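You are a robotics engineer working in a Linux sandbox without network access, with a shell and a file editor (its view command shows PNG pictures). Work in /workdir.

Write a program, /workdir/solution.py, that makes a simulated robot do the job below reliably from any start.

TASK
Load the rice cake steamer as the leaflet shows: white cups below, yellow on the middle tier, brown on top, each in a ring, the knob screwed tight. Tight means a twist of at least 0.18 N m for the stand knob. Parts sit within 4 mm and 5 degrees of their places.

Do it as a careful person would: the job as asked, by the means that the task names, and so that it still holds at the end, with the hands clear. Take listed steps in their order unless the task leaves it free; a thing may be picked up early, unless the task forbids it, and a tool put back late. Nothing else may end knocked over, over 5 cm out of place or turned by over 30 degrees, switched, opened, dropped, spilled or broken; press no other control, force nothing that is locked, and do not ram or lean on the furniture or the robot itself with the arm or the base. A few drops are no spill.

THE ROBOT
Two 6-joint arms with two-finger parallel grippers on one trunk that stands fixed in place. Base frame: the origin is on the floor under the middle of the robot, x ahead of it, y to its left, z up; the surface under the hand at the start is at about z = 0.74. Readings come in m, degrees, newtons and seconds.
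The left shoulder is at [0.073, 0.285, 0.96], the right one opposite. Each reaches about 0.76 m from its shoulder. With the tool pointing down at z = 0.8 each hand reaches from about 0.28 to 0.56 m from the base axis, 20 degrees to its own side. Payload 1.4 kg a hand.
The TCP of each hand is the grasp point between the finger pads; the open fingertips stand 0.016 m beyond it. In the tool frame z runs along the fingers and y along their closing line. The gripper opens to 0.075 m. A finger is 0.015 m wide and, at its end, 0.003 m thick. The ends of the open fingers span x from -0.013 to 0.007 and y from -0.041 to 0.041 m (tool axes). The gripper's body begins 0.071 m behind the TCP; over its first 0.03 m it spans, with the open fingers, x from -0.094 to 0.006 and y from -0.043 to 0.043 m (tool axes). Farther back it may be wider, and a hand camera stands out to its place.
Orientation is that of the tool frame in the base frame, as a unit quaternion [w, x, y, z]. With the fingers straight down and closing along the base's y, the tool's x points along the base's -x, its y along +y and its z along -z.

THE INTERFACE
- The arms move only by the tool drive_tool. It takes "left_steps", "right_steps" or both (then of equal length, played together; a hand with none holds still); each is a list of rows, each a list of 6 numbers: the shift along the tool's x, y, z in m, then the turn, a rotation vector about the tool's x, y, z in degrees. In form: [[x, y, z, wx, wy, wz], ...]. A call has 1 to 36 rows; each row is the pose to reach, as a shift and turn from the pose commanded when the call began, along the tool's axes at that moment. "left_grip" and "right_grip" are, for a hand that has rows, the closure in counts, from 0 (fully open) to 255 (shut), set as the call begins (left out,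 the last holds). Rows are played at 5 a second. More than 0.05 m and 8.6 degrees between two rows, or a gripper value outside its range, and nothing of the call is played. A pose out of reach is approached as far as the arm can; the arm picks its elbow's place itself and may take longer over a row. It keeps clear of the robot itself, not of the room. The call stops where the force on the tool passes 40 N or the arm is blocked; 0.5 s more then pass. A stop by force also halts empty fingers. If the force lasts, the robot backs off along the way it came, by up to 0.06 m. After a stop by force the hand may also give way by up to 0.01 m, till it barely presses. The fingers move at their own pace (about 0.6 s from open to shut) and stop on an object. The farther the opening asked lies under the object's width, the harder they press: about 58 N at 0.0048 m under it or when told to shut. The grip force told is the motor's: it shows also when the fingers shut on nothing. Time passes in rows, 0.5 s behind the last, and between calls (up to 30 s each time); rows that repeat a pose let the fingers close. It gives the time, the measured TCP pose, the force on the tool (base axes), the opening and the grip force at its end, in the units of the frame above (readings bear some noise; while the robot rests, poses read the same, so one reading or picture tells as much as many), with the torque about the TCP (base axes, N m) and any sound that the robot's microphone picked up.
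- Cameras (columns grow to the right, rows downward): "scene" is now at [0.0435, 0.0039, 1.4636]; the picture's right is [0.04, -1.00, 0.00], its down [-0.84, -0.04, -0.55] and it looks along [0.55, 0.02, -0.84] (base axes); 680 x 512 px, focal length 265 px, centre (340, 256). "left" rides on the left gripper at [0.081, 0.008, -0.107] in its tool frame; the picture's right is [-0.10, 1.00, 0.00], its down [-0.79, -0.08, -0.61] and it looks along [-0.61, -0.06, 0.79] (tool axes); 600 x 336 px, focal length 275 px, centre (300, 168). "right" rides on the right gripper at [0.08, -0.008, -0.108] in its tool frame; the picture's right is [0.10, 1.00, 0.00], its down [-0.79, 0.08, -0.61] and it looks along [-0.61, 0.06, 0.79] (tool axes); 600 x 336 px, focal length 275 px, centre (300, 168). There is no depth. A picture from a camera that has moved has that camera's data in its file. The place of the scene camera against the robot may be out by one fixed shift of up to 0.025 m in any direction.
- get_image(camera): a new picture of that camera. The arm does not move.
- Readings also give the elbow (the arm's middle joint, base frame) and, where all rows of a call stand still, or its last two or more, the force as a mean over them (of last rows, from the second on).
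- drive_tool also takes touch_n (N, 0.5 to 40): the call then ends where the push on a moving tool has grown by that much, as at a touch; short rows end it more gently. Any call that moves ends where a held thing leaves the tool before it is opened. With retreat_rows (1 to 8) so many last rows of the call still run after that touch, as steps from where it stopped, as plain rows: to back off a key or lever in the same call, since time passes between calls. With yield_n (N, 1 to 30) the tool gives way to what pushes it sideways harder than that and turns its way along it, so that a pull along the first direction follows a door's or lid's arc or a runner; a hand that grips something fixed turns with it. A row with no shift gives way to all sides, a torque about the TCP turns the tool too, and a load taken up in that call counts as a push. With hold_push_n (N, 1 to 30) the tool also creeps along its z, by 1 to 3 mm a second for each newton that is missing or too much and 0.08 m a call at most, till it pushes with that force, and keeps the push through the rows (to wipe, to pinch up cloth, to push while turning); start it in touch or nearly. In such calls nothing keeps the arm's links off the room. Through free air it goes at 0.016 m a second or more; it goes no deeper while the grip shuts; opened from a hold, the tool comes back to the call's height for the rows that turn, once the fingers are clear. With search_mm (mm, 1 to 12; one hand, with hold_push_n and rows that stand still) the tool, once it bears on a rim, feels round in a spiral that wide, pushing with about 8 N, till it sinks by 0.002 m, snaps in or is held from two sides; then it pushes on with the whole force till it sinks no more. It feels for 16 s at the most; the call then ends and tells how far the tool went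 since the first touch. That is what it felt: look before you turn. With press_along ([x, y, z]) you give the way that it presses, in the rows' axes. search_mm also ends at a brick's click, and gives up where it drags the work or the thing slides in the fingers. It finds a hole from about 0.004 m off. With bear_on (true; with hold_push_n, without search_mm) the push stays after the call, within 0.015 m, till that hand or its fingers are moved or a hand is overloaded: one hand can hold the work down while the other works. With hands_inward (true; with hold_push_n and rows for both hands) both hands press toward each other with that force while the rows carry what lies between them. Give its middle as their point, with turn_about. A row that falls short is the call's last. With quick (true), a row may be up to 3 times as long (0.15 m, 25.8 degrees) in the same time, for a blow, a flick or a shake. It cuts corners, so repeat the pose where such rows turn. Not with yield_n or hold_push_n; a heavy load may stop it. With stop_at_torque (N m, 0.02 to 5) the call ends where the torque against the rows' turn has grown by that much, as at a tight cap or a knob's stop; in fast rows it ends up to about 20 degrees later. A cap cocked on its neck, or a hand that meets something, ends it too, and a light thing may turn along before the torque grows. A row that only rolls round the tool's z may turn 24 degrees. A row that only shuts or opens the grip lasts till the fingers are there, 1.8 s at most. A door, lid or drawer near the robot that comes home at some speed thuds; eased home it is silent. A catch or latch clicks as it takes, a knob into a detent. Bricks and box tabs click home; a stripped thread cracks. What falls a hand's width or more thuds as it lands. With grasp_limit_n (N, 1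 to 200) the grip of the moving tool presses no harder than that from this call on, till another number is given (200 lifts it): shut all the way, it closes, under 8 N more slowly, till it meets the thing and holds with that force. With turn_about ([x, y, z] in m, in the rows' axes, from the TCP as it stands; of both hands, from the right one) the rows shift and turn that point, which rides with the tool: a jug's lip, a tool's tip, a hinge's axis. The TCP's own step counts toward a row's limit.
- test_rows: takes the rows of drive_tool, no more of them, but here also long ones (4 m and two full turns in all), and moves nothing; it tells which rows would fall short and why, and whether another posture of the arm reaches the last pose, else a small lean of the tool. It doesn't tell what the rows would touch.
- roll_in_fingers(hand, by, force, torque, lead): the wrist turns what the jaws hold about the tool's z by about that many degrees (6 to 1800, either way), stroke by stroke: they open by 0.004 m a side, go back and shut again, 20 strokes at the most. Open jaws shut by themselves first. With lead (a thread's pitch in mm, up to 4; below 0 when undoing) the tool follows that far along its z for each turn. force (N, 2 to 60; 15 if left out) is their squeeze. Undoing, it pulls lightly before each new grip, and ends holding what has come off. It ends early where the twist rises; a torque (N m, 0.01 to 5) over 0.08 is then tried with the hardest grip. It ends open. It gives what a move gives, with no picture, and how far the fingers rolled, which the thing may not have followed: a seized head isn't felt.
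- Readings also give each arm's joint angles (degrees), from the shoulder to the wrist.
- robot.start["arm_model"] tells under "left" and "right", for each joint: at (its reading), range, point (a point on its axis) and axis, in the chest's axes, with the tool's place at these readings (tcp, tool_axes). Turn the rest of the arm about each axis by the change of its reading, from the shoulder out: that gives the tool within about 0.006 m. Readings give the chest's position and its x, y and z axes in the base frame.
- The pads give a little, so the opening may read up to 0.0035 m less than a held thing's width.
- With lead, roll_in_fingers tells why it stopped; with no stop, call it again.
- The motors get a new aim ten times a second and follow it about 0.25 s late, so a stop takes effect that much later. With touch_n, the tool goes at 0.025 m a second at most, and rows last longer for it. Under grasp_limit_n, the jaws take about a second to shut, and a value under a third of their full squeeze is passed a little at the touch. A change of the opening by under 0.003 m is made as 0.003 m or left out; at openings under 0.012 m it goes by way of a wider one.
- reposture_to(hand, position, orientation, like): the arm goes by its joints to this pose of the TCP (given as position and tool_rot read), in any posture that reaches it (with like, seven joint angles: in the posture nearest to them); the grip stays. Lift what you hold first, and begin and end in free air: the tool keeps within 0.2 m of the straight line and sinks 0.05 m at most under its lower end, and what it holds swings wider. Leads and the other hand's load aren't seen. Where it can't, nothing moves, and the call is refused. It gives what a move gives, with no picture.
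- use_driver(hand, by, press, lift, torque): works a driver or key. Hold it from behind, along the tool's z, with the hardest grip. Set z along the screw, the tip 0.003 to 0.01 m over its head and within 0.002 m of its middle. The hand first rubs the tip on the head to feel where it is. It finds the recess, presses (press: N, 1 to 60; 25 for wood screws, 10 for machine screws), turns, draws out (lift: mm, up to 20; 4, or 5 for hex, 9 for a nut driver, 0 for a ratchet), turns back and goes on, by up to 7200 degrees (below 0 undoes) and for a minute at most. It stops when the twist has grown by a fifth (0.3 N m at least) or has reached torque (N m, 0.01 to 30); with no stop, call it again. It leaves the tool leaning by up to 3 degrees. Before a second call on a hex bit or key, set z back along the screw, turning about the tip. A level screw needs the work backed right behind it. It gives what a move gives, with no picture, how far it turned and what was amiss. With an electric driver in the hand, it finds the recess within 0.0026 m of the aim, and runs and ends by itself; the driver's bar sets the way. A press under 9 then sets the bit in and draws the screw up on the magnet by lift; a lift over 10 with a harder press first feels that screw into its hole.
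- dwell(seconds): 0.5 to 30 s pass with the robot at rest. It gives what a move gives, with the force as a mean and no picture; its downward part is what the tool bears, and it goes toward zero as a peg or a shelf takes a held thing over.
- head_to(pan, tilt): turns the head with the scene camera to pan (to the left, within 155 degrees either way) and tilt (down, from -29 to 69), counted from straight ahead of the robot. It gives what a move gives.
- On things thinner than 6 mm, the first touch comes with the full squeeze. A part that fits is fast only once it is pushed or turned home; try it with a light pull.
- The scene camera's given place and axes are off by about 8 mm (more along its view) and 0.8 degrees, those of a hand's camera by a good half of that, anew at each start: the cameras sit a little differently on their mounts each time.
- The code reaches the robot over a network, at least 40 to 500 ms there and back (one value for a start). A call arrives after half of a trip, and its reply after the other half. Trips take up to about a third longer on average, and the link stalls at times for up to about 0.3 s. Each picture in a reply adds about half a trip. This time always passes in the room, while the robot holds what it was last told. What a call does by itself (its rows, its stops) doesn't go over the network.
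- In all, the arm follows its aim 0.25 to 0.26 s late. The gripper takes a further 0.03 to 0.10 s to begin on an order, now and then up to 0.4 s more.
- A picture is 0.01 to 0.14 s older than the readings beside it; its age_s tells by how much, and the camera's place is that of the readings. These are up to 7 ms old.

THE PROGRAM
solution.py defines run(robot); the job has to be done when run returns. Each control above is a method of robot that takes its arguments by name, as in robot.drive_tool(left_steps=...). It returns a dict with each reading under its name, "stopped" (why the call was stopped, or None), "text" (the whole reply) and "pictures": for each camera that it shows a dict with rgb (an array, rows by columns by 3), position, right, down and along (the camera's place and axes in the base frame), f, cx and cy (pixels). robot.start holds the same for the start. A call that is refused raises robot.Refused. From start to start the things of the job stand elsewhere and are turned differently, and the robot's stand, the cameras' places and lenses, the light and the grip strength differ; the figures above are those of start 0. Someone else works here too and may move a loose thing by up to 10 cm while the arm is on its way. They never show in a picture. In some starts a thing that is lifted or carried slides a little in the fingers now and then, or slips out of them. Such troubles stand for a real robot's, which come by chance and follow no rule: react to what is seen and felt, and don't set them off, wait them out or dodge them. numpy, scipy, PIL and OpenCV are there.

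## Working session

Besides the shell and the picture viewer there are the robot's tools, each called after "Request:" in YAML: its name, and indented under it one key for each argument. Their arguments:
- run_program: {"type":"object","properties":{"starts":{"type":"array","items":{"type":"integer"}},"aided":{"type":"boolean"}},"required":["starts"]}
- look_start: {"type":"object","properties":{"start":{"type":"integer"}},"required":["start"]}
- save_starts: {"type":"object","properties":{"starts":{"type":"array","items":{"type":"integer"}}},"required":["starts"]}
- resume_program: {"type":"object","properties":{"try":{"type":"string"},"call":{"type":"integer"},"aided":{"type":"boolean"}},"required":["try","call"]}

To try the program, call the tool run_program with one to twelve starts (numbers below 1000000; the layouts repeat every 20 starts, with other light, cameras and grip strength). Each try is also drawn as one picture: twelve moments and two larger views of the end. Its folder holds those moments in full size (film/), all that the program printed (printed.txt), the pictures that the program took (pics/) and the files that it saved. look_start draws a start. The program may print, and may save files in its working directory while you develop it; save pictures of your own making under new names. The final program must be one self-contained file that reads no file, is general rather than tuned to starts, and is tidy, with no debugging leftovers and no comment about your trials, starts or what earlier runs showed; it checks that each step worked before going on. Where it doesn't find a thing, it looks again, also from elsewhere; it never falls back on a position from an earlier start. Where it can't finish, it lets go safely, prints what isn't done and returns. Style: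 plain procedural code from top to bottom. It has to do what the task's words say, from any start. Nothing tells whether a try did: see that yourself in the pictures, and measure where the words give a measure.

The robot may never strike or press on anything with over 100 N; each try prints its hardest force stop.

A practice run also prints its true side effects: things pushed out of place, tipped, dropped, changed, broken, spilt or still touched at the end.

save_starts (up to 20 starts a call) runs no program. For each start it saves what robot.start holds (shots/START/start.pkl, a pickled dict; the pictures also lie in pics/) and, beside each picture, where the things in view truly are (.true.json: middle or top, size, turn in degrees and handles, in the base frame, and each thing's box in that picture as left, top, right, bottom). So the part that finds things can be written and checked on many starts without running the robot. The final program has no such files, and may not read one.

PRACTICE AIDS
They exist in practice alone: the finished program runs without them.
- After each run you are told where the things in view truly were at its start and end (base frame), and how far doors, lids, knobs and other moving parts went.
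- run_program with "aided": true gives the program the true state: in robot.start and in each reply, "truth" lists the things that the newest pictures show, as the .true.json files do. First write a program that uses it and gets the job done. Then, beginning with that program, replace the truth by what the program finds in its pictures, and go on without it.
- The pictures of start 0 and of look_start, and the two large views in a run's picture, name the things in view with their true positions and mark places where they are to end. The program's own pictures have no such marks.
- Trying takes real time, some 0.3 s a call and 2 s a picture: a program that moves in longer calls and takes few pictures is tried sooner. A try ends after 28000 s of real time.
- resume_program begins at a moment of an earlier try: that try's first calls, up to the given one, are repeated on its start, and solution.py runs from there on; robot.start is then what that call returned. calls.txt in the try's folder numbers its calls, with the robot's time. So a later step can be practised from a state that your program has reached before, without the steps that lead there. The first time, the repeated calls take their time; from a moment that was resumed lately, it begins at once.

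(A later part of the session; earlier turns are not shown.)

```bash
cd /workdir; cat parts/30_space.py parts/40_move.py
```

```text
# ---------------------------------------------------------------- free space

def hand_points(hand, opening):
    """Points on the surface of the fingers, gripper and camera, in tool axes."""
    half, points = opening / 2, []
    for z in np.linspace(0.016, -0.056, 10):
        back = np.interp(z, [-0.06, -0.02, 0, 0.016], [-0.075, -0.033, -0.019, -0.011])
        thick = np.interp(z, [-0.06, -0.045, -0.012, 0.016], [0.024, 0.021, 0.007, 0.003])
        points += [(x, s * (half + thick), z) for s in (-1, 1) for x in np.linspace(back, 0.007, int((0.007 - back) / 0.01) + 2)]
        points += [(x, s * half, z) for s in (-1, 1) for x in (back, 0.007)]
    for z, wide, step in ((-0.062, max(half + 0.024, 0.05), 0.01), (-0.08, 0.05, 0.02), (-0.1, 0.05, 0.02)):
        xs, ys = np.linspace(-0.094, 0.007, int(0.1 / step) + 1), np.linspace(-wide, wide, int(0.1 / step) + 1)
        points += [(x, y, z) for x in xs for y in ys if z > -0.07 or x in xs[[0, -1]] or abs(y) == wide]
    points += [(-0.044 + 0.032 * np.cos(a), 0.032 * np.sin(a), z)
               for a in np.linspace(0, 2 * np.pi, 10, endpoint=False) for z in (-0.125, -0.15)]
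    side = 0.008 if hand == "left" else -0.008
    cube = np.stack(np.meshgrid(*[[-0.017, 0, 0.017]] * 3), -1).reshape(-1, 3) @ turn(1, -37.6).T
    bracket = [(x, side * x / 0.08 + y, -0.115 - 0.2 * (0.08 - x)) for x in np.arange(-0.01, 0.08, 0.012) for y in (-0.007, 0.007)]
    return np.vstack([points, cube + [0.088, side, -0.116], bracket])


def circle(radius, z, count):
    a = np.linspace(0, 2 * np.pi, count, endpoint=False)
    return np.c_[radius * np.cos(a), radius * np.sin(a), np.full(count, z)]


def body_points(arm, opening=None):
    """The hand's points and those of what it holds."""
    points = hand_points(arm["hand"], arm["opening"] if opening is None else opening)
    held = arm["held"]
    if held is None:
        return points
    shape = {"cup": np.vstack([circle(CUP_R, 0, 12), circle(0.019, -CUP_H, 12)]),
             "knob": np.vstack([circle(KNOB_R, 0, 8), circle(0.01, -KNOB_H, 8)]),
             "tier": np.vstack([circle(r, -PLATE_THICK, int(r * 450)) for r in np.linspace(0.006, PLATE_R, 7)])}[held["kind"]]
    return np.vstack([points, held["p"] + shape @ held["R"].T])


def ring_place(job, ring):
    return job["top"]["p"] + job["top"]["R"] @ turn(2, 45 + 90 * ring) @ [RING_AT, 0, 0]


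def obstacles(job, skip=None):
    """What stands on the table, as upright cylinders (x, y, radius, top)."""
    plate = job["top"]["p"]
    found = [(*plate[:2], PLATE_R, plate[2] + RING_H), (*plate[:2], SLEEVE_R, plate[2] + SLEEVE_H),
             (*plate[:2], POST_R, POST_TOP)]
    found += [(*ring_place(job, ring)[:2], CUP_R, plate[2] + CUP_H) for ring in job["filled"]]
    for thing in job["things"]:
        x, y, z = thing["p"]
        if thing["kind"] == "tier":
            found.append((x, y, PLATE_R, z + RING_H + PLATE_R * np.sin(np.radians(lean(thing["R"])))))
        if thing is not skip:
            found.append({"cup": (x, y, CUP_R, z + CUP_R * np.sin(np.radians(lean(thing["R"])))),
                          "knob": (x, y, KNOB_R, z), "tier": (x, y, SLEEVE_R, z + SLEEVE_H)}[thing["kind"]])
    return np.array(found + job["clutter"])


def clearance(job, arm, poses, points, cylinders):
    """For each pose, the least gap between the given points (or the wrist's motor) and the room."""
    R = axes_of(poses)
    q = inverse(arm["hand"], poses[:, :3], R)
    link = turn(2, q[:, 0]) @ turn(1, q[:, 1] + q[:, 2] + q[:, 3] - 180)
    motor = np.array([(x, y, z) for x in (0.04, 0.06, 0.085) for y, z in ((-0.03, 0), (-0.02, -0.025), (0, -0.033), (0.02, -0.025), (0.03, 0))])
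    cloud = np.concatenate([points @ R.transpose(0, 2, 1),
                            motor @ link.transpose(0, 2, 1) - (R @ WRIST_TO_TCP)[:, None]], 1) + poses[:, None, :3]
    x, y, z = cloud.astype(np.float32).transpose(2, 0, 1)
    back = job["back"][np.clip((y - GRID_Y[0]) / GRID, 0, len(GRID_Y) - 1).astype(int)]
    gap = np.minimum.reduce([z - MAT_Z + 0.006, np.maximum(x - 0.17, z - 0.865), y - job["wall"],
                             0.866 * (back - x) + 0.5 * (z - TABLE_Z)]).min(1)
    for cx, cy, radius, top in cylinders:
        near = np.hypot(poses[:, 0] - cx, poses[:, 1] - cy) < radius + 0.22
        near &= z.min(1) < top + 0.04
        if near.any():
            out, over = np.hypot(x[near] - cx, y[near] - cy) - radius, z[near] - top
            apart = np.where((out > 0) & (over > 0), np.hypot(out, over), np.maximum(out, over))
            gap[near] = np.minimum(gap[near], apart.min(1))
    return np.minimum(gap, 0.04)


def to_polar(hand, pose):
    offset = pose[:3] - SHOULDER[hand]
    return np.array([np.hypot(*offset[:2]), bearing(offset), pose[2], wrap(pose[3] - bearing(offset)), pose[4], pose[5]])


def from_polar(hand, polar):
    r, a = polar[..., 0], np.radians(polar[..., 1])
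    return np.stack([SHOULDER[hand][0] + r * np.cos(a), SHOULDER[hand][1] + r * np.sin(a), polar[..., 2],
                     polar[..., 1] + polar[..., 3], polar[..., 4], polar[..., 5]], -1)


def leg_length(a, b):
    """The way between two polar poses, with a turn of 7 degrees counted as 0.04 m."""
    d = b - a
    shift = np.linalg.norm([d[0], np.radians(d[1]) * max(a[0], b[0]), d[2]])
    return max(shift, np.linalg.norm([d[1] + d[3], d[4], d[5]]) * 0.04 / 7)


def grow_route(start, end, low, high, free_share, rng):
    """Grow two random trees, from the start and from the end, till they meet; give the corners between, or None."""
    trees = [([start], [None]), ([end], [None])]
    for step in range(700):
        nodes = trees[step % 2][0]
        target = rng.uniform(low, high)
        if rng.random() < 0.5:
            target = np.clip(nodes[rng.integers(len(nodes))] + rng.normal(size=6) * 0.04 / POLAR_SCALE * (rng.random(6) < 0.5), low, high)
        for joining, (nodes, parents) in enumerate((trees[step % 2], trees[1 - step % 2])):
            near = np.linalg.norm((nodes - target) * POLAR_SCALE, axis=1).argmin()
            share = free_share(nodes[near], target)
            if share < 0.1:
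                break
            target = nodes[near] + (1 if share == 1 else 0.7 * share) * (target - nodes[near])
            nodes.append(target)
            parents.append(near)
            if joining and share == 1:
                halves = [[len(nodes) - 1] for nodes, _ in trees]
                for half, (_, parents) in zip(halves, trees):
                    while half[-1]:
                        half.append(parents[half[-1]])
                return [trees[0][0][i] for i in halves[0][::-1]] + [trees[1][0][i] for i in halves[1][1:]]
    return None


def shorten(route, free_share, rng):
    """Drop corners from a route, and pull the others toward the line between their neighbours."""
    for _ in range(5):
        i = 0
        while i < len(route) - 2:
            reach = next((j for j in range(len(route) - 1, i + 1, -1) if free_share(route[i], route[j]) == 1), i + 1)
            route, i = route[:i + 1] + route[reach:], i + 1
        for i in list(range(1, len(route) - 1)) * 5:
            between = route[i - 1] + rng.uniform(0.2, 0.8) * (route[i + 1] - route[i - 1])
            corner = route[i] + rng.uniform(0.2, 1) * (between - route[i]) * (rng.random(6) < 0.5)
            if free_share(route[i - 1], corner) == free_share(corner, route[i + 1]) == 1:
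                route[i] = corner
    return route


def plan_route(job, arm, goal):
    """The corners (polar poses) of a short route to the goal that keeps clear of everything, or None."""
    hand, points, cylinders = arm["hand"], body_points(arm), obstacles(job)
    start, end = to_polar(hand, true_pose(arm)), to_polar(hand, goal)
    ends = from_polar(hand, np.array([start, end]))
    end_gaps, end_room = clearance(job, arm, ends, points, cylinders), joint_room(joints_for(arm, ends))

    def free_share(a, b):
        poses = from_polar(hand, np.linspace(a, b, int(np.linalg.norm((b - a) * POLAR_SCALE) / 0.01) + 2)[1:])
        away = np.linalg.norm(poses[:, None, :3] - ends[:, :3], axis=2) + 0.001 * abs(wrap(poses[:, None, 3] - ends[:, 3]))
        needed = np.minimum((np.minimum(end_gaps - 0.002, 0.01) + 10 * margin * np.maximum(away - 0.03, 0)).min(1), margin)
        free = joint_room(joints_for(arm, poses)) > np.minimum((end_room - 0.5 + 20 * away).min(1), 1)
        free &= clearance(job, arm, poses, points, cylinders) >= needed
        return 1 if free.all() else free.argmin() / len(free)

    slant = 15 * (arm["held"] is None)
    low = np.minimum(np.minimum(start, end) - [0.12, 20, 0.01, 45, slant, 0], [0.3, 180, 2, 180, 90, 90])
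    high = np.maximum(np.maximum(start, end) + [0.03, 20, 0.05, 45, slant, 0], [0, -180, 1.0, -180, -90, -90])
    rng = np.random.default_rng(int(arm["reply"]["time_s"] * 10))
    for margin in (0.022, 0.015, 0.009):
        route = [start, end] if free_share(start, end) == 1 else grow_route(start, end, np.maximum(low, [0.2] + [-180] * 5), high, free_share, rng)
        if route is not None:
            return shorten(route, free_share, rng)
    return None


# ---------------------------------------------------------------- moving

def read_place(reply, hand):
    w, x, y, z = reply[hand + "_tool_rot"]
    return np.array(reply[hand + "_position"]), Rotation.from_quat([x, y, z, w]).as_matrix()


def read_joints(reply, hand):
    """The motors' angles, refined by the finer reading of the TCP's place."""
    p, R = read_place(reply, hand)
    q = np.array(reply[hand + "_joint angles"])[[0, 1, 3, 4, 5, 6]] * [1, 1, 1, 1, -1, -1] + [0, 0, 0, 0, 90, 0]
    if hand == "left":
        q *= [-1, 1, 1, 1, -1, -1]
    places = forward(hand, q + np.vstack([np.zeros(6), 0.01 * np.eye(6)]))[0]
    slopes = (places[1:] - places[0]).T / 0.01
    return q + slopes.T @ np.linalg.solve(slopes @ slopes.T + 1e-6 * np.eye(3), p - places[0])


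def new_arm(start, hand):
    q = read_joints(start, hand)
    p, R = forward(hand, q)
    view = make_view(start["pictures"][hand])
    mount = R.T @ (view["p"] - p), R.T @ view["R"]
    return {"hand": hand, "q": q, "aim": q, "aim_known": False, "errors": np.zeros(13), "told_mount": mount,
            "mount": mount, "lag": np.array([-JOINT_FRICTION, JOINT_FRICTION]), "opening": FULL_OPENING,
            "nudge": 0.8 * np.array([-JOINT_FRICTION, JOINT_FRICTION]), "held": None, "reply": start}


def take_readings(job, reply):
    for hand, arm in job["arms"].items():
        q = read_joints(reply, hand)
        arm["aim"] = arm["aim"] if arm["aim_known"] else q
        arm.update(q=q - JOINT_GIVE * (arm["aim"] - q), opening=reply[hand + "_opening"], reply=reply)


def drive(job, arm, aims, opening=None, **options):
    """Play motor aims as rows. False where the robot cut the call short."""
    hand, aims = arm["hand"], list(aims)
    if opening is not None:
        options[hand + "_grip"] = int(np.clip(round(255 * (1 - opening / FULL_OPENING)), 0, 255))
    while aims:
        p0, R0 = forward(hand, arm["aim"])
        rows, last = [np.zeros(6)], arm["aim"]
        while aims and len(rows) <= 36 and np.linalg.norm(rows[-1][3:]) < 100:
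            for share in (1, 0.5, 0.25, 0.1, 0.02):
                aim = last + share * (aims[0] - last)
                p, R = forward(hand, aim)
                row = np.r_[R0.T @ (p - p0), to_rotvec(R0.T @ R)]
                if np.linalg.norm((row - rows[-1])[:3]) < 0.049 and np.linalg.norm((row - rows[-1])[3:]) < 8.5:
                    break
            if share == 1:
                aims.pop(0)
            rows.append(row)
            last = aim
        reply = job["robot"].drive_tool(**{hand + "_steps": np.array(rows[1:]).tolist()}, **options)
        cut_short = reply["stopped"] or "as far as the arm can" in reply["text"]
        arm.update(aim=last, aim_known=arm["aim_known"] and not cut_short)
        take_readings(job, reply)
        if cut_short:
            return False
    return True


def reset_aim(job, arm):
    """In free air, set the motors' aim to a known value."""
    q = np.clip(arm["q"], JOINT_LOW, JOINT_HIGH)
    p, R = forward(arm["hand"], q)
    x, y, z, w = Rotation.from_matrix(R).as_quat().tolist()
    try:
        reply = job["robot"].reposture_to(hand=arm["hand"], position=p.tolist(), orientation=[w, x, y, z])
    except job["robot"].Refused:
        return
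    arm.update(aim=q, aim_known=not reply["stopped"])
    take_readings(job, reply)


def follow(job, arm, path, opening=None, rest=2):
    """Follow motor angles, leading each joint by the lag that its friction causes."""
    steps = np.diff(np.vstack([arm["q"], path]), axis=0)
    lead, aims = np.clip(arm["aim"] - arm["q"], *arm["lag"]), []
    for q, step in zip(path, steps):
        lead = np.clip(lead + 6 * step, *arm["lag"])
        aims.append(np.clip(q + lead, JOINT_LOW - 1.5, JOINT_HIGH + 1.5))
    done = drive(job, arm, aims + aims[-1:] * rest, opening)
    if done and arm["aim_known"] and np.linalg.norm(steps.sum(0)) > 25:
        lag = np.clip(arm["aim"] - arm["q"], -2.5 * JOINT_FRICTION, 2.5 * JOINT_FRICTION)
        for side, sign in enumerate((-1, 1)):
            slid = (sign * steps[-3:].sum(0) > 0.5) & (sign * lag > 0)
            arm["lag"][side, slid] += 0.25 * (lag - arm["lag"][side])[slid]
    return done


def eased(start, end, rows):
    """Rows from start to end that begin and end gently."""
    pace = np.minimum(np.minimum(np.arange(rows) + 0.7, rows - np.arange(rows) - 0.6), 2.5)
    return start + (np.cumsum(pace) / pace.sum())[:, None] * (end - start)


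def travel(job, arm, goal, opening=None):
    """Go to a pose by a clear route, once the other arm is out of the way."""
    other = job["arms"]["left" if arm["hand"] == "right" else "right"]
    if goal is not PARK[arm["hand"]] and not park(job, other):
        return False
    if not arm["aim_known"]:
        reset_aim(job, arm)
    route = plan_route(job, arm, goal)
    if route is None:
        return False
    stride = 0.042 if arm["held"] is None else 0.032
    legs = [eased(a, b, int(leg_length(a, b) / stride + 2.8)) for a, b in zip(route, route[1:]) if leg_length(a, b) > 0.001]
    polar = np.vstack(legs + [route[-1]])
    return follow(job, arm, joints_for(arm, from_polar(arm["hand"], polar)), opening)


def straight(job, arm, goal, stride=0.012, opening=None):
    """Go to a nearby pose in a straight line."""
    start = true_pose(arm)
    goal = np.r_[goal[:3], start[3] + wrap(goal[3] - start[3]), goal[4:]]
    rows = int(max(np.linalg.norm(goal[:3] - start[:3]) / stride, np.linalg.norm(goal[3:] - start[3:]) / 5) + 2.5)
    return follow(job, arm, joints_for(arm, eased(start, goal, rows)), opening)


def slack(arm):
    """The motor aims that leave every joint where it is, in the middle of its friction."""
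    return arm["q"] + arm["lag"].mean(0)


def point_slopes(arm, point, q):
    """Where a point of the tool is, and how it moves with each joint."""
    p, R = true_place(arm, q + np.vstack([np.zeros(6), 0.01 * np.eye(6)]))
    places = p + R @ point
    return places[0], (places[1:] - places[0]) / 0.01


def landing(arm, point, q, z):
    """Where a point of the tool comes down to the height z if the shoulder alone lowers the arm."""
    place, slopes = point_slopes(arm, point, q)
    return place if z is None else place + slopes[1] * (z - place[2]) / slopes[1, 2]


def swung_up(arm, pose, height):
    """The pose from which the shoulder alone lowers the arm by this height to a given pose."""
    q = joints_for(arm, pose)
    q[1] += height / point_slopes(arm, GRIP_POINT, q)[1][1, 2]
    return pose_of(*true_place(arm, q))


def trim(job, arm, point, target, tolerance, sinking=False):
    """Bring a point of the tool over a target with the two wrist joints, each with a run-up against its friction."""
    for attempt in range(10):
        here, *moved = [landing(arm, point, arm["q"] + 0.1 * step, target[2] if sinking else None)[:2]
                        for step in np.vstack([np.zeros(6), np.eye(6)[3:5]])]
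        if flat_distance(here, target) < tolerance * (1 + attempt // 3 / 2):
            return True
        slopes = (np.array(moved) - here) / 0.1
        change = np.linalg.solve(slopes.T, target[:2] - here)
        if abs(change).max() > 4.5:
            return False
        joints = 3 + np.flatnonzero(abs(change) * np.linalg.norm(slopes, axis=1) > tolerance / 2)
        way, goal = np.sign(change[joints - 3]), arm["q"][joints] + change[joints - 3]
        side, back, final = (way > 0).astype(int), slack(arm), slack(arm)
        back[joints], final[joints] = goal - 1.3 * way + arm["lag"][1 - side, joints], goal + arm["nudge"][side, joints]
        if not drive(job, arm, [back] * 2 + [final] * 3):
            return False
        arm["nudge"][side, joints] += 0.6 * np.clip(goal - arm["q"][joints], -0.7, 0.7)
    return False


def sink(job, arm, point, z, beyond=0.8):
    """Lower the arm by its shoulder alone till a point of the tool is at the height z or rests on something."""
    for push in (beyond, beyond + 1.0):
        place, slopes = point_slopes(arm, point, arm["q"])
        start = slack(arm)
        start[1] = max(arm["aim"][1], arm["q"][1] + 0.7 * arm["lag"][1, 1])
        end = np.r_[start[0], arm["q"][1] + (z - place[2]) / slopes[1, 2] + arm["lag"][1, 1] + push, start[2:]]
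        if not drive(job, arm, list(np.linspace(start, end, 6)) + [end]) or point_slopes(arm, point, arm["q"])[0][2] < z + 0.002:
            break
    return point_slopes(arm, point, arm["q"])[0]


def settle(job, arm):
    """Wait till the arm is at rest."""
    for _ in range(5):
        before = true_place(arm)[0]
        take_readings(job, job["robot"].dwell(seconds=0.5))
        if np.linalg.norm(true_place(arm)[0] - before) < 0.0003:
            break


def look(job, arm):
    """A picture from the resting hand's camera, placed where that camera really is."""
    settle(job, arm)
    view = make_view(job["robot"].get_image(camera=arm["hand"])["pictures"][arm["hand"]])
    p, R = true_place(arm)
    return dict(view, p=p + R @ arm["mount"][0], R=R @ arm["mount"][1], q=arm["q"])


def look_from_head(job):
    view = make_view(job["robot"].get_image(camera="scene")["pictures"]["scene"])
    return dict(view, p=view["p"] + job["head_error"][:3], R=from_rotvec(job["head_error"][3:]) @ view["R"])


def park(job, arm):
    return np.linalg.norm(true_pose(arm)[:3] - PARK[arm["hand"]][:3]) < 0.03 or travel(job, arm, PARK[arm["hand"]])
```

```bash
cd /workdir; cat parts/50_calib.py parts/55_find.py
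```

```text
# ---------------------------------------------------------------- the table, seen from the head

def table_map(view, z):
    """The picture laid out on the table's grid, as if all that it shows were at height z."""
    X, Y = np.meshgrid(GRID_X, GRID_Y, indexing="ij")
    return sample(view["rgb"], project(view, np.stack([X, Y, np.full(X.shape, z)], -1)))


def map_room(job, view):
    """Find the mat, the foot of the leaflet behind it and the limit to the right."""
    image = cv2.GaussianBlur(table_map(view, MAT_Z), (0, 0), 1)
    lit = image.mean(2) > 20
    job["cast"] = np.median(warmth(image)[lit & (warmth(image) < np.percentile(warmth(image)[lit], 3) + 0.2)]) + 0.66
    warm = warmth(image) - job["cast"]
    rows, columns = np.nonzero(ndimage.binary_opening((warm < -0.42) & lit, disc(4)))
    if len(rows) < 5000:
        return False
    blue = GRID_X[rows] + 1j * GRID_Y[columns]
    boxes = [(w, np.percentile((blue / w).real, [0.4, 99.6]), np.percentile((blue / w).imag, [0.2, 99.8]))
             for w in np.exp(1j * np.radians(np.arange(-15, 15.1, 0.5)))]
    w, (near, far), (right, left) = min(boxes, key=lambda box: np.ptp(box[1]) * np.ptp(box[2]))
    grid = (GRID_X[:, None] + 1j * GRID_Y) / w
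    job["mat"] = np.minimum.reduce([grid.real - near, far - grid.real, grid.imag - right, left - grid.imag])
    job["wall"] = (w * (near + 1j * right)).imag - 0.3
    pale = (abs(warm) < 0.35) & lit & (grid.real > far + 0.02) & (grid.imag > right) & (grid.imag < left)
    pale = ndimage.binary_opening(ndimage.binary_closing(pale, disc(2)), np.ones((8, 35)))
    job["back"] = ndimage.minimum_filter1d(np.where(pale.any(0), GRID_X[pale.argmax(0)], 1.0), 41)
    return True


def on_map(field, p):
    return field[int(np.clip(round((p[0] - GRID_X[0]) / GRID), 0, len(GRID_X) - 1)),
                 int(np.clip(round((p[1] - GRID_Y[0]) / GRID), 0, len(GRID_Y) - 1))]


def steel_discs(job, view, count):
    """The rough middles of the plates: grey discs on a coloured ground."""
    image = table_map(view, MAT_Z + 0.01)
    grey = ((abs(warmth(image) - job["cast"]) < 0.3) & (image.mean(2) > 0.75 * np.median(image.mean(2)[job["mat"] > 0]))).astype(np.float32)
    inner, outer = np.pad(disc(38), 12).astype(np.float32), disc(50).astype(np.float32)
    outer[np.pad(disc(45), 5) > 0] = 0
    score = cv2.filter2D(grey, -1, inner / inner.sum() - outer / outer.sum()) * (job["mat"] > -0.04)
    middles = []
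    while len(middles) < count and score.max() > 0.4:
        i, j = np.unravel_index(score.argmax(), score.shape)
        middles.append(np.array([GRID_X[i], GRID_Y[j], MAT_Z + 0.01]))
        cv2.circle(score, (int(j), int(i)), 70, 0, -1)
    return middles


def post_contrast(view, middle):
    """How clearly a thin bar rises from a plate's middle."""
    foot, tip = project(view, middle + np.outer([0.06, 0.135], UP))
    across = np.array([tip[1] - foot[1], foot[0] - tip[0]]) / np.linalg.norm(tip - foot)
    unit = view["f"] * POST_R / np.linalg.norm(middle + 0.1 * UP - view["p"])
    strip = sample(view["rgb"], np.linspace(foot, tip, 24)[:, None] + np.outer(np.arange(-12, 13) * unit / 2, across))
    bend = np.linalg.norm(strip[:, 4:-4] - (strip[:, :-8] + strip[:, 8:]) / 2, axis=2)
    return float(np.percentile(bend[:, 4:-4], 30, axis=0).max())


# ---------------------------------------------------------------- calibration

def viewpoint(job, arm, target, distance=0.2, heading=None, tilt=None):
    """A free pose from which the hand's camera sees the target in front of its fingers."""
    hand = arm["hand"]
    toward = bearing(target - SHOULDER[hand])
    grid = np.stack(np.meshgrid(toward + np.arange(-105, 106, 15.0), np.arange(-20, 46, 10.0), [0.0],
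                                distance * np.array([1, 1.2, 1.45, 1.75, 2.1])), -1).reshape(-1, 4)
    R = axes_of(np.c_[np.zeros((len(grid), 3)), grid[:, :3]])
    sight = np.array([-0.4, 0, 0.917])
    poses = np.c_[target - (R @ sight) * grid[:, 3:] - R @ arm["mount"][0], grid[:, :3]]
    cost = grid[:, 3] / distance * 60 + abs(grid[:, 1] - (5 if tilt is None else tilt))
    cost += abs(wrap(grid[:, 0] - (true_pose(arm)[3] if heading is None else toward + heading))) * (0.1 if heading is None else 0.6)
    fit = (joint_room(joints_for(arm, poses)) > 5) & (np.hypot(*(poses[:, :2] - SHOULDER[hand][:2]).T) > 0.2)
    poses, cost = poses[fit], cost[fit]
    if len(poses):
        fit = clearance(job, arm, poses, body_points(arm), obstacles(job)) > job["doubt"]
        poses, cost = poses[fit], cost[fit]
    return poses[cost.argmin()] if len(poses) else None


def sighting(view, found, **labels):
    """A plate's pose in the camera's axes, weighted by how well it is known."""
    to_camera = np.kron(np.eye(2), view["R"].T)
    cov = to_camera @ found["cov"] @ to_camera.T
    if "hand" in labels:
        cov += np.diag([0.0005] * 3 + [0.002] * 3) ** 2
    return dict(labels, p=view["R"].T @ (found["p"] - view["p"]), R=view["R"].T @ found["R"],
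                weight=np.linalg.cholesky(np.linalg.inv(cov)).T)


def adjust(job, head, sightings, mounts, plates):
    """Fit the joints' offsets, the cameras' mounts and the plates' poses to all sightings."""
    def mount_of(hand, x):
        place, axes = job["arms"][hand]["told_mount"]
        return place + x[:3], from_rotvec(x[3:]) @ axes

    def misfit(x):
        arms, head_error, poses = dict(zip(HANDS, x[:38].reshape(2, 19))), x[38:44], x[44:].reshape(-1, 6)
        rows = []
        for seen in sightings:
            if "hand" in seen:
                p, R = real_forward(seen["hand"], arms[seen["hand"]], seen["q"])
                place, axes = mount_of(seen["hand"], arms[seen["hand"]][13:])
                p, R = p + R @ place, R @ axes
            else:
                p, R = head["p"] + head_error[:3], from_rotvec(head_error[3:]) @ head["R"]
            pose = poses[seen["plate"]]
            plate = from_rotvec([*pose[3:5], 0]) @ turn(2, pose[5])
            plate = plate @ turn(2, 90 * np.round(bearing((plate.T @ R @ seen["R"])[:, 0]) / 90))
            rows.append(seen["weight"] @ np.r_[R.T @ (pose[:3] - p) - seen["p"], cv2.Rodrigues(R.T @ plate @ seen["R"].T)[0][:, 0]])
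        for hand, errors in arms.items():
            tips, ahead = np.array([[0.0055, 0.0388, 0.016], [0.0055, -0.0388, 0.016]]), np.array([0.0, 30, 90, 60, 0, 0])
            (place, axes), (seen_place, seen_axes) = mount_of(hand, errors[13:]), mount_of(hand, mounts[hand])
            rows += [(errors[:10] - [0, 0, 0, 0, 0, 0, 0.45, 0.7, 0, 0]) / [1, 0.8, 1, 4, 4, 4, 0.2, 0.3, 0.7, 0.7], errors[16:] / 0.4,
                     (real_forward(hand, errors, ahead)[0] - forward(hand, ahead)[0]) / 0.003,
                     ((tips - place) @ axes - (tips - seen_place) @ seen_axes).ravel() / 0.0004]
        rows += [head_error / [0.015, 0.015, 0.015, 0.7, 0.7, 0.7],
                 (poses[0, 2:5] - [MAT_Z + STAND_PLATE_H, 0, 0]) / [0.0005, 0.05, 0.05]]
        return np.concatenate(rows)

    start = np.concatenate([np.r_[job["arms"][h]["errors"], mounts[h]] for h in HANDS] + [job["head_error"]]
                           + [np.r_[plate["p"], 0, 0, bearing(plate["R"][:, 0])] for plate in plates])
    scale = np.concatenate([[1] * 10 + [0.003] * 6 + [1] * 3] * 2 + [[0.003] * 3 + [1] * 3] * (1 + len(plates)))
    x = least_squares(misfit, start, x_scale=scale, max_nfev=8).x
    fit = least_squares(misfit, x, x_scale=scale, loss="soft_l1", f_scale=2, max_nfev=8)
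    for hand, errors in zip(HANDS, fit.x[:38].reshape(2, 19)):
        job["arms"][hand].update(errors=errors[:13], mount=mount_of(hand, errors[13:]))
    job["head_error"] = fit.x[38:44]
    for plate, pose in zip(plates, fit.x[44:].reshape(-1, 6)):
        plate.update(p=pose[:3], R=from_rotvec([*pose[3:5], 0]) @ turn(2, pose[5]))
    return np.linalg.norm(fit.fun[:6 * len(sightings)].reshape(-1, 6), axis=1)


def calibrate(job):
    """Find the plates, and use them to learn where the hands and cameras really are."""
    job["head_error"] = np.zeros(6)
    head = look_from_head(job)
    middles = steel_discs(job, head, 3) if map_room(job, head) else []
    if len(middles) < 3:
        return False
    middles.sort(key=lambda middle: -post_contrast(head, middle))
    plates, sightings = [], []
    for index, middle in enumerate(middles):
        p = onto_plane(head, project(head, middle), UP * (MAT_Z + (PLATE_THICK if index else STAND_PLATE_H)))
        plates.append({"kind": "tier", "p": p, "R": np.eye(3)})
        seen = find_plate(head, p, reach=0.02)
        if seen:
            sightings.append(sighting(head, seen, plate=index))
            plates[-1]["R"] = seen["R"]
    job.update(top=plates[0], things=plates[1:], doubt=0.035, clutter=[(*plates[0]["p"][:2], 0.03, MAT_Z + 0.17), (0.4, 0.0, 1.0, MAT_Z + 0.05)])
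    mounts = {}
    for hand, arm in job["arms"].items():
        views = [make_view(job["robot"].start["pictures"][hand])]
        tour = [(0, -50, 0), (0, 0, 25), (0, 50, 0), (0, 0, -10)] + [(1, -60, 10), (2, 60, -10)] * (hand == "left")
        for index, heading, tilt in tour:
            pose = viewpoint(job, arm, plates[index]["p"], 0.24, heading, tilt)
            if pose is not None and travel(job, arm, pose):
                views.append(look(job, arm))
                for number, plate in enumerate(plates):
                    seen = find_plate(views[-1], plate["p"], reach=0.08, least=9)
                    if seen:
                        sightings.append(sighting(views[-1], seen, plate=number, hand=hand, q=views[-1]["q"]))
        park(job, arm)
        mounts[hand], contrast = find_mount(arm, views)
        if contrast < 0.1 or sum(seen.get("hand") == hand for seen in sightings) < 2:
            return False
    misses = adjust(job, head, sightings, mounts, plates)
    job.update(doubt=0.022, clutter=[])
    return misses.max() < 12


# ---------------------------------------------------------------- finding the loose things

def ground_at(job, p):
    return MAT_Z if on_map(job["mat"], p) > 0 else TABLE_Z


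def batter_colour(view, cup):
    """The colour inside a cup, or None where it is no batter's."""
    inside = cup["p"] + np.vstack([circle(r, 0, 12) for r in (0.004, 0.009, 0.014)]) @ cup["R"].T
    rgb = np.log(sample(view["rgb"], project(view, inside)[None])[0] + 6)
    tints = (rgb[:, :2] - rgb[:, 1:]) * [2, 1]
    gaps = np.linalg.norm(TINTS * [2, 1] - np.median(tints, 0), axis=1)
    uneven = np.percentile(np.linalg.norm(tints - np.median(tints, 0), axis=1), 70)
    return COLOURS[gaps.argmin()] if gaps.min() + 2 * uneven < 0.8 else None


def darkness(view, knobs):
    """How much darker the picture is at each of these places than all round it."""
    def brightness(radius):
        return sample(view["rgb"].max(2) + 5, project(view, knobs[:, None] + circle(radius, -0.012, 10)))

    return 1 - np.percentile(brightness(0.006), 40, axis=1) / np.maximum(np.percentile(brightness(0.034), 35, axis=1), 1)


def resting_poses(job, height):
    """Every pose in which a thing can stand: on the mat, on the table, or leaning over the mat's edge."""
    X, Y = np.meshgrid(GRID_X, GRID_Y, indexing="ij")
    mat, outward = job["mat"], -np.dstack(np.gradient(job["mat"], GRID))
    centres, axes = [], []
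    for where, z, slope in ((mat > -0.01, MAT_Z, 0), (mat < -0.01, TABLE_Z, 0), (abs(mat + 0.02) < 0.025, 0.745, 0.38)):
        where &= (mat > -0.2) & (X < job["back"] - 0.02) & (X > 0.16)
        centres.append(np.c_[X[where], Y[where], np.full(where.sum(), z + height)])
        axes.append(np.c_[slope * outward[where], np.ones(where.sum())])
    axes = np.vstack(axes)
    return np.vstack(centres), axes / np.linalg.norm(axes, axis=1)[:, None]


def in_sight(job, view, points):
    """Which of the points lie in the picture, and neither on a plate nor behind the loaded stand."""
    pixels = project(view, points)
    seen = ((pixels > 8) & (pixels < np.array(view["rgb"].shape[1::-1]) - 8)).all(1)
    for tier in job["things"]:
        if tier["kind"] == "tier":
            seen &= np.hypot(*(points - tier["p"]).T[:2]) > PLATE_R + 0.005
    for z in np.linspace(MAT_Z + 0.025, job["top"]["p"][2] + (CUP_H if job["filled"] else 0.008), 4):
        seen &= np.hypot(*(onto_plane(view, pixels, UP * z) - job["top"]["p"]).T[:2]) > PLATE_R
    return seen


def find_loose(job, view, kind):
    """The cups or knobs that a picture seems to show on the table, the likeliest first."""
    centres, axes = resting_poses(job, CUP_H if kind == "cup" else KNOB_H)
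    sight = view["p"] - centres
    seen = in_sight(job, view, centres) & ((sight * axes).sum(1) > 0.3 * np.linalg.norm(sight, axis=1))
    seen &= np.linalg.norm(sight, axis=1) < (0.45 if "q" in view else 1.5)
    centres, axes, found = centres[seen], axes[seen], []
    marks = np.full(len(centres) + 1, -1.0)
    for i in range(0, len(centres), 8000):
        part = slice(i, min(i + 8000, len(centres)))
        marks[part] = outline_marks(view, kind, centres[part], axes[part], "q" in view, 24)
        if kind == "knob":
            marks[part] *= np.clip(darkness(view, centres[part]) / 0.4, 0, 1)
    for _ in range(22 if kind == "cup" else 4):
        best = marks.argmax()
        if marks[best] < 0.15:
            break
        marks[:-1][np.hypot(*(centres - centres[best]).T[:2]) < 0.04] = -1
        thing = fit_outline(view, kind, centres[best], axes_along(axes[best]), 0.003, 3 if axes[best, 2] > 0.99 else 8)
        thing["colour"] = batter_colour(view, thing) if kind == "cup" else None
        if thing["colour"] or kind == "knob":
            found.append(thing)
    return sorted(found, key=lambda thing: -thing["mark"])


def loose(job, kind, colour=None):
    return [thing for thing in job["things"] if thing["kind"] == kind and colour in (None, thing.get("colour"))]


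def forget(job, thing):
    job["things"] = [other for other in job["things"] if other is not thing]


def cups_left(job, colour):
    """How many cups of a colour have yet to go on the stand."""
    level = COLOURS.index(colour)
    return 0 if level < job["level"] else 4 - len(job["filled"]) * (level == job["level"])


def missing(job):
    return [colour for colour in COLOURS if len(loose(job, "cup", colour)) < cups_left(job, colour)] + ["knob"] * (not loose(job, "knob"))


def notice(job, view, kinds=("cup",)):
    """Bring the list of loose things up to date with a picture. True if it shows one that was not listed there."""
    fresh = False
    for kind in kinds:
        for seen in find_loose(job, view, kind):
            near = [thing for thing in job["things"] if thing["kind"] != "tier" and flat_distance(thing["p"], seen["p"]) < 0.03]
            if seen["mark"] < SURE or (kind == "knob" and (near or loose(job, "knob"))):
                continue
            fresh |= not near or flat_distance(near[0]["p"], seen["p"]) > 0.015
            if near and near[0]["kind"] == kind:
                near[0].update(p=seen["p"], R=seen["R"])
            else:
                job["things"].append(seen)
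    return fresh


def look_at(job, target, distance=0.22, heading=None, tilt=None, hands=HANDS):
    """A close picture of a place from the nearer hand that can see it, or None."""
    for hand in sorted(hands, key=lambda hand: flat_distance(SHOULDER[hand], target)):
        pose = viewpoint(job, job["arms"][hand], target, distance, heading, tilt)
        if pose is not None and travel(job, job["arms"][hand], pose):
            return look(job, job["arms"][hand])
    return None


def search_places(job):
    """Places all over the mat and along its edges, those beyond the other cups first."""
    X, Y = np.meshgrid(GRID_X[30::65], GRID_Y[30::80], indexing="ij")
    near = (job["mat"][30::65, 30::80] > -0.09) & (X < job["back"][30::80])
    middle = np.mean([thing["p"] for thing in job["things"] if thing["kind"] != "tier"] or [job["top"]["p"]], 0) + [0.2, 0, 0]
    return sorted(np.c_[X[near], Y[near], np.full(near.sum(), MAT_Z + 0.02)], key=lambda p: flat_distance(p, middle))


def survey(job):
    """List the cups and the knob anew: from the head, and from the hands for whatever the head does not show."""
    for arm in job["arms"].values():
        park(job, arm)
    former = [thing["p"] for thing in job["things"] if thing["kind"] != "tier"]
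    job.update(things=loose(job, "tier"), stale=False)
    notice(job, look_from_head(job), ("cup", "knob"))
    former = [p for p in former if all(flat_distance(p, thing["p"]) > 0.025 for thing in job["things"])]
    job["clutter"] = [(0.4, 0.0, 1.0, MAT_Z + 0.05)]
    for count, place in enumerate(former + 2 * search_places(job)):
        view = look_at(job, place, heading=(0, 60, -60)[count % 3], tilt=-10) if missing(job) else None
        if view is not None:
            notice(job, view, ("cup", "knob"))
    job["clutter"] = []
    return not missing(job)


def see_top(job, view, least=5):
    """Correct the top plate's pose by a picture. False if the picture does not show enough of it."""
    top = job["top"]
    for reach, spread, holes in ((0.012, 0.003, least), (0.11, 0.03, 9)):
        seen = find_plate(view, top["p"], top["R"], reach, [spread, spread, 0.0015], 0.7, holes)
        if seen and (seen["holes"] >= 9 or abs(bearing((top["R"].T @ seen["R"])[:, 0])) < 3):
            top.update(p=seen["p"], R=turn(2, bearing(seen["R"][:, 0])))
            return True
    return False
```

```bash
cd /workdir; cat parts/60_plan.py parts/70_cups.py parts/75_tiers.py parts/90_run.py
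```

```text
# ---------------------------------------------------------------- choosing a grip

def pose_at(point, angles, tool_point=GRIP_POINT):
    """The poses with these angles that put a point of the tool at a point of the room."""
    angles = np.asarray(angles, float)
    R = axes_of(np.concatenate([np.zeros(angles.shape), angles], -1))
    return np.concatenate([point - R @ tool_point, angles], -1)


def rate_poses(job, arm, poses, opening, skip=None, lift=HOVER):
    """A mark for each working pose, from its room to move and its gap to other things; under 0 is unfit."""
    marks, points, cylinders = np.full(len(poses), -9.0), hand_points(arm["hand"], opening), obstacles(job, skip)
    room = np.minimum(joint_room(joints_for(arm, poses)), joint_room(joints_for(arm, raised(poses, lift))) + 1)
    fit, tips = room > 0, points[:, 2] > -0.005
    if fit.any():
        gap = np.minimum(clearance(job, arm, poses[fit], points[~tips], cylinders),
                         clearance(job, arm, raised(poses[fit], 0.008), points[tips], cylinders))
        marks[fit] = np.minimum(np.minimum(room[fit] / 10, 1), np.minimum((gap - 0.002) / 0.01, 1))
    return marks


def grip_table(job, arm, point, opening, skip=None, lift=HOVER):
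    """Poses that grip at a point, and their marks, in rows of one tilt and columns of one heading."""
    tilt, heading = np.meshgrid(TILTS, HEADINGS, indexing="ij")
    poses = pose_at(point, np.dstack([bearing(point - SHOULDER[arm["hand"]]) + heading, tilt, 0 * tilt]))
    marks = rate_poses(job, arm, poses.reshape(-1, 6), opening, skip, lift).reshape(tilt.shape)
    return poses, marks * np.where(marks > 0, 1 - abs(heading) / 900 - abs(tilt - 5) / 150, 1)


def cup_grips(job, arm, rim, cup=None):
    """For each tilt, the best pose for taking or leaving a cup whose rim is at this place, and its mark."""
    poses, marks = grip_table(job, arm, rim, OPENINGS["cup"], cup)
    if cup is not None:
        marks = np.minimum(marks, 2.2 - 10 * abs(axes_of(poses)[..., 1] @ cup["R"][:, 2]))
    return poses[np.arange(len(TILTS)), marks.argmax(1)], marks.max(1)


def best_pair(takes, leaves):
    """The mark and the two poses of the best tilt for taking a thing and leaving it."""
    marks = np.minimum(takes[1], leaves[1])
    return marks.max(), takes[0][marks.argmax()], leaves[0][marks.argmax()]


def free_spots(job, near, count=25):
    """Clear places on the mat, the nearest to a given place first."""
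    X, Y = np.meshgrid(GRID_X[::12], GRID_Y[::12], indexing="ij")
    room = job["mat"][::12, ::12] - 0.012
    for x, y, radius, _ in obstacles(job):
        room = np.minimum(room, np.hypot(X - x, Y - y) - radius - 0.02)
    spots = np.c_[X[room > CUP_R], Y[room > CUP_R], np.full((room > CUP_R).sum(), MAT_Z)]
    return sorted(spots, key=lambda spot: flat_distance(spot, near))[:count]


def plan_cup(job, colour):
    """The next move of a cup: (arm, cup, pose to take it, pose to leave it, ring), with no ring for a stop on the way."""
    cups = loose(job, "cup", colour)
    takes = {(hand, i): cup_grips(job, arm, cup["p"], cup) for hand, arm in job["arms"].items() for i, cup in enumerate(cups)}
    rings = [ring for ring in range(4) if ring not in job["filled"]]
    leaves = {(hand, ring): cup_grips(job, arm, ring_place(job, ring) + UP * CUP_H) for hand, arm in job["arms"].items() for ring in rings}
    ease = {ring: max(leaves[hand, ring][1].max() for hand in HANDS) for ring in rings}
    direct = []
    for (hand, i), take in takes.items():
        for ring in rings:
            mark, first, last = best_pair(take, leaves[hand, ring])
            if mark > max(0.1, min(0.45, 0.8 * ease[ring], 0.8 * max(takes[h, i][1].max() for h in HANDS))) and lean(cups[i]["R"]) < 14:
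                direct.append((mark - 1.5 * ease[ring] - 0.5 * cups[i].get("misses", 0), (job["arms"][hand], cups[i], first, last, ring)))
    if direct:
        return max(direct, key=lambda option: option[0])[1]
    relays = []
    for spot in free_spots(job, np.array([0.42, 0.02]), 40):
        there = {hand: cup_grips(job, arm, spot + UP * CUP_H) for hand, arm in job["arms"].items()}
        onward = max(best_pair(there[hand], leave)[0] for (hand, _), leave in leaves.items())
        for (hand, i), take in takes.items():
            mark, first, last = best_pair(take, there[hand])
            if min(mark, onward) > 0:
                relays.append((min(mark, onward) + 0.2 * (mark + onward) - 0.3 * cups[i].get("misses", 0), (job["arms"][hand], cups[i], first, last, None)))
        if relays and max(option[0] for option in relays) > 0.95:
            break
    return max(relays, key=lambda option: option[0])[1] if relays else None


# ---------------------------------------------------------------- taking and leaving

def grip_on(arm, z):
    """The point on the pads' middle line that is at the height z."""
    p, R = true_place(arm)
    return GRIP_POINT + UP * (z - (p + R @ GRIP_POINT)[2]) / R[2, 2]


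def held_place(arm):
    p, R = true_place(arm)
    return p + R @ arm["held"]["p"], R @ arm["held"]["R"]


def hold(arm, thing):
    """Note how a thing lies in the hand."""
    p, R = true_place(arm)
    arm["held"] = dict(thing, p=R.T @ (thing["p"] - p), R=R.T @ thing["R"])


def holding(job, arm):
    """Whether the fingers still hold their thing; if it is gone, the table has to be surveyed again."""
    if arm["held"] is not None and abs(arm["opening"] - WIDTHS[arm["held"]["kind"]]) > 0.005:
        arm["held"], job["stale"] = None, True
    return arm["held"] is not None


def rise(job, arm, height=HOVER):
    """Go straight up, as far as the arm reaches."""
    poses = [raised(true_pose(arm), height * share) for share in (1, 0.8, 0.6, 0.4)]
    return straight(job, arm, next((pose for pose in poses if joint_room(joints_for(arm, pose)) > 0), poses[-1]))


def let_go(job, arm, opening):
    drive(job, arm, [slack(arm)] * 4, opening=opening)
    arm["held"] = None


def grip(job, arm, force):
    """Shut the fingers till they press on something."""
    for _ in range(3):
        drive(job, arm, [arm["aim"]] * 2, opening=0, grasp_limit_n=force)
        if arm["reply"][arm["hand"] + "_finger_force"] > 0.5 * min(force, 30):
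            break


def shut_on(job, arm, thing):
    """Shut the fingers on a thing and lift it; where they miss, open them and draw back."""
    before = arm["opening"]
    drive(job, arm, [slack(arm)])
    grip(job, arm, GRIP_FORCES[thing["kind"]])
    hold(arm, thing)
    if holding(job, arm):
        forget(job, thing)
        arm["held"]["p"][1] -= grip_place(arm["held"])[1]
    else:
        let_go(job, arm, before)
    rise(job, arm)
    return holding(job, arm)


def see_again(view, thing, spread, tilt=4):
    """Correct a thing's pose by a close picture. False if it is not there."""
    if thing["kind"] == "tier":
        seen = find_plate(view, thing["p"], thing["R"], 3 * spread, spread, tilt)
    else:
        seen = fit_outline(view, thing["kind"], thing["p"], thing["R"], [spread, spread, min(spread, 0.003 + tilt / 4000)], tilt)
    if seen is None or seen.get("mark", 1) < FAIR:
        return False
    thing.update(p=seen["p"], R=seen["R"])
    return True


def grip_place(thing):
    return thing["p"] + GRIP_HEIGHTS[thing["kind"]] * thing["R"][:, 2]


def take(job, arm, thing, angles):
    """Pick a thing up, looking at it from above and once more between the open fingers."""
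    opening = OPENINGS[thing["kind"]]
    thing["misses"] = thing.get("misses", 0) + 1
    if not travel(job, arm, raised(pose_at(grip_place(thing), angles), HOVER), opening=opening):
        return False
    view = look(job, arm)
    job["stale"] |= notice(job, view)
    if not see_again(view, thing, 0.007):
        job["stale"] = True
        return False
    for _ in range(3):
        pose = pose_at(grip_place(thing), angles)
        if rate_poses(job, arm, pose[None], opening, thing)[0] < 0 or not straight(job, arm, pose):
            break
        if not see_again(look(job, arm), thing, 0.004):
            job["stale"] = True
            break
        place = grip_place(thing)
        if abs(grip_on(arm, place[2])[2]) < 0.006 and trim(job, arm, grip_on(arm, place[2]), place, 0.002):
            return shut_on(job, arm, thing)
        rise(job, arm, 0.025)
    rise(job, arm)
    return False


def see_held(arm, view):
    """Correct how a thing lies in the hand, in which it may have slid."""
    p, R = held_place(arm)
    thing = dict(arm["held"], p=p, R=R)
    seen = see_again(view, thing, 0.003, 6) or see_again(view, thing, 0.007, 15)
    hold(arm, thing)
    return seen


def upright_pose(job, arm, point, target, angles, opening):
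    """The pose that puts a point of the held thing at a target, with that thing as upright as the arm can hold it."""
    R = axes_of(np.r_[0, 0, 0, angles])
    correction = -to_rotvec(axes_along(R @ arm["held"]["R"][:, 2]))
    poses = np.array([pose_at(target, pose_of(target, from_rotvec(share * correction) @ R)[3:], point) for share in (1, 0.75, 0.5, 0.25, 0)])
    marks = rate_poses(job, arm, poses, opening, lift=0.02)
    return poses[np.argmax(marks >= min(0.25, marks.max()))]


def foot_of(arm):
    """The middle of the held thing's underside, in tool axes."""
    return arm["held"]["p"] - HEIGHTS[arm["held"]["kind"]] * arm["held"]["R"][:, 2]


def set_down(job, arm, spot, angles):
    """Stand the held cup or knob on the mat."""
    held, foot = arm["held"], foot_of(arm)
    pose = upright_pose(job, arm, foot, spot, angles, OPENINGS["cup"])
    edge = FOOT_R * np.sin(np.radians(lean(axes_of(pose) @ held["R"])))
    if not travel(job, arm, raised(pose, HOVER)) or not straight(job, arm, raised(pose, edge + 0.006)):
        return False
    x, y, _ = sink(job, arm, foot, spot[2] + edge)
    let_go(job, arm, OPENINGS["cup"])
    job["things"].append(dict(held, p=np.array([x, y, spot[2] + HEIGHTS[held["kind"]]]), R=np.eye(3), misses=0))
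    rise(job, arm)
    return True


def put_aside(job, arm):
    """Stand the held cup or knob on the nearest clear place."""
    tilt = abs(TILTS - true_pose(arm)[4]).argmin()
    for spot in free_spots(job, true_pose(arm), 60):
        if not holding(job, arm):
            break
        poses, marks = cup_grips(job, arm, spot + UP * HEIGHTS[arm["held"]["kind"]])
        if marks[tilt] > 0.4:
            set_down(job, arm, spot, poses[tilt, 3:])


# ---------------------------------------------------------------- the cups

def put_in_ring(job, arm, ring, angles):
    """Lower the held cup into a ring and let it go."""
    if not travel(job, arm, raised(pose_at(ring_place(job, ring), angles, foot_of(arm)), 0.038)):
        return False
    for _ in range(3):
        view = look(job, arm)
        see_top(job, view)
        if not holding(job, arm) or not see_held(arm, view):
            return False
        foot, seat = foot_of(arm), ring_place(job, ring)
        pose = upright_pose(job, arm, foot, seat, angles, 0.06)
        if lean(axes_of(pose) @ arm["held"]["R"]) > 11:
            return False
        straight(job, arm, swung_up(arm, pose, 0.014), stride=0.007)
        if point_slopes(arm, foot, arm["q"])[0][2] > seat[2] + 0.007 and trim(job, arm, foot, seat + UP * 0.0035, 0.001, True):
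            end = sink(job, arm, foot, seat[2])
            if holding(job, arm) and flat_distance(end, seat) < 0.0035 and end[2] < seat[2] + 0.008:
                let_go(job, arm, 0.062)
                job["filled"].append(ring)
                rise(job, arm)
                return True
        rise(job, arm, 0.025)
    return False


def check_ring(job, view, ring):
    """Whether a picture shows a cup flat in this ring; None where it cannot tell. A perched cup counts as loose again."""
    rim = ring_place(job, ring) + UP * CUP_H
    sight = view["p"] - rim
    cup = fit_outline(view, "cup", rim + UP * 0.001, np.eye(3), 0.003, 8)
    if cup["mark"] < FAIR or sight[2] > 0.87 * np.linalg.norm(sight):
        return None
    if lean(cup["R"]) < 4.5 and flat_distance(cup["p"], rim) < 0.005:
        return True
    job["filled"].remove(ring)
    job["things"].append(dict(cup, colour=COLOURS[job["level"]], ring=ring))
    return False


def confirm_ring(job, arm, ring):
    """Look at a ring till it is clear whether its cup sits in it."""
    for heading in (None, 0, 50, -50):
        view = look(job, arm) if heading is None else look_at(job, ring_place(job, ring) + UP * CUP_H, 0.19, heading, 20)
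        if view is not None:
            see_top(job, view)
            seated = check_ring(job, view, ring)
            if seated is not None:
                return seated
    job["filled"].remove(ring)
    job["stale"] = True
    return False


def fill_rings(job):
    """Put the four cups of this level's colour into its rings."""
    for _ in range(24):
        if len(job["filled"]) == 4:
            return True
        if job["stale"]:
            survey(job)
        plan = plan_cup(job, COLOURS[job["level"]])
        if plan is None:
            job["stale"] = True
            continue
        arm, cup, first, last, ring = plan
        if not take(job, arm, cup, first[3:]):
            continue
        if ring is None:
            set_down(job, arm, last[:3] + axes_of(last) @ GRIP_POINT - UP * CUP_H, last[3:])
        elif put_in_ring(job, arm, ring, last[3:]):
            confirm_ring(job, arm, ring)
        put_aside(job, arm)
    return len(job["filled"]) == 4


# ---------------------------------------------------------------- the tiers

def plan_tier(job):
    """(arm, tier, angles to take it, angles to leave it), with its rings over those below where that can be done."""
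    seat, options = job["top"]["p"] + UP * (TIER_PITCH + GRIP_HEIGHTS["tier"]), []
    for arm in job["arms"].values():
        leaves, leave_marks = grip_table(job, arm, seat, 0.04, lift=POST_TOP + 0.048 - seat[2])
        for tier in loose(job, "tier"):
            takes, take_marks = grip_table(job, arm, grip_place(tier), OPENINGS["tier"], tier)
            askew = wrap(bearing((job["top"]["R"].T @ tier["R"])[:, 0]) + leaves[0, None, :, 3] - takes[0, :, None, 3], 90)
            marks = np.minimum(take_marks[:, :, None], leave_marks[:, None, :]) * np.where(abs(askew) <= 3.75, 1, 0.3)
            tilt, first, last = np.unravel_index(marks.argmax(), marks.shape)
            angles = leaves[tilt, last, 3:] - [np.clip(askew[first, last], -3.75, 3.75), 0, 0]
            options.append((marks.max() / (1 + tier.get("misses", 0)), (arm, tier, takes[tilt, first, 3:], angles)))
    mark, plan = max(options, key=lambda option: option[0], default=(0, None))
    return plan if mark > 0 else None


def post_tip(job):
    return np.r_[job["top"]["p"][:2], POST_TOP]


def new_job(robot):
    return {"robot": robot, "arms": {hand: new_arm(robot.start, hand) for hand in HANDS}, "head_error": np.zeros(6),
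            "top": {"p": np.array([2.0, 0.0, MAT_Z]), "R": np.eye(3)}, "level": 0, "filled": [], "stale": True,
            "things": [], "clutter": [(0.4, 0.0, 1.0, 0.93)], "back": np.full(len(GRID_Y), 0.6), "wall": -0.62, "doubt": 0.035}


def run(robot):
    job = new_job(robot)
    for arm in job["arms"].values():
        park(job, arm)
    take_readings(job, robot.head_to(pan=15, tilt=58))
    print("calibrated", calibrate(job))
    print("filled", fill_rings(job))
    for arm in job["arms"].values():
        park(job, arm)
```

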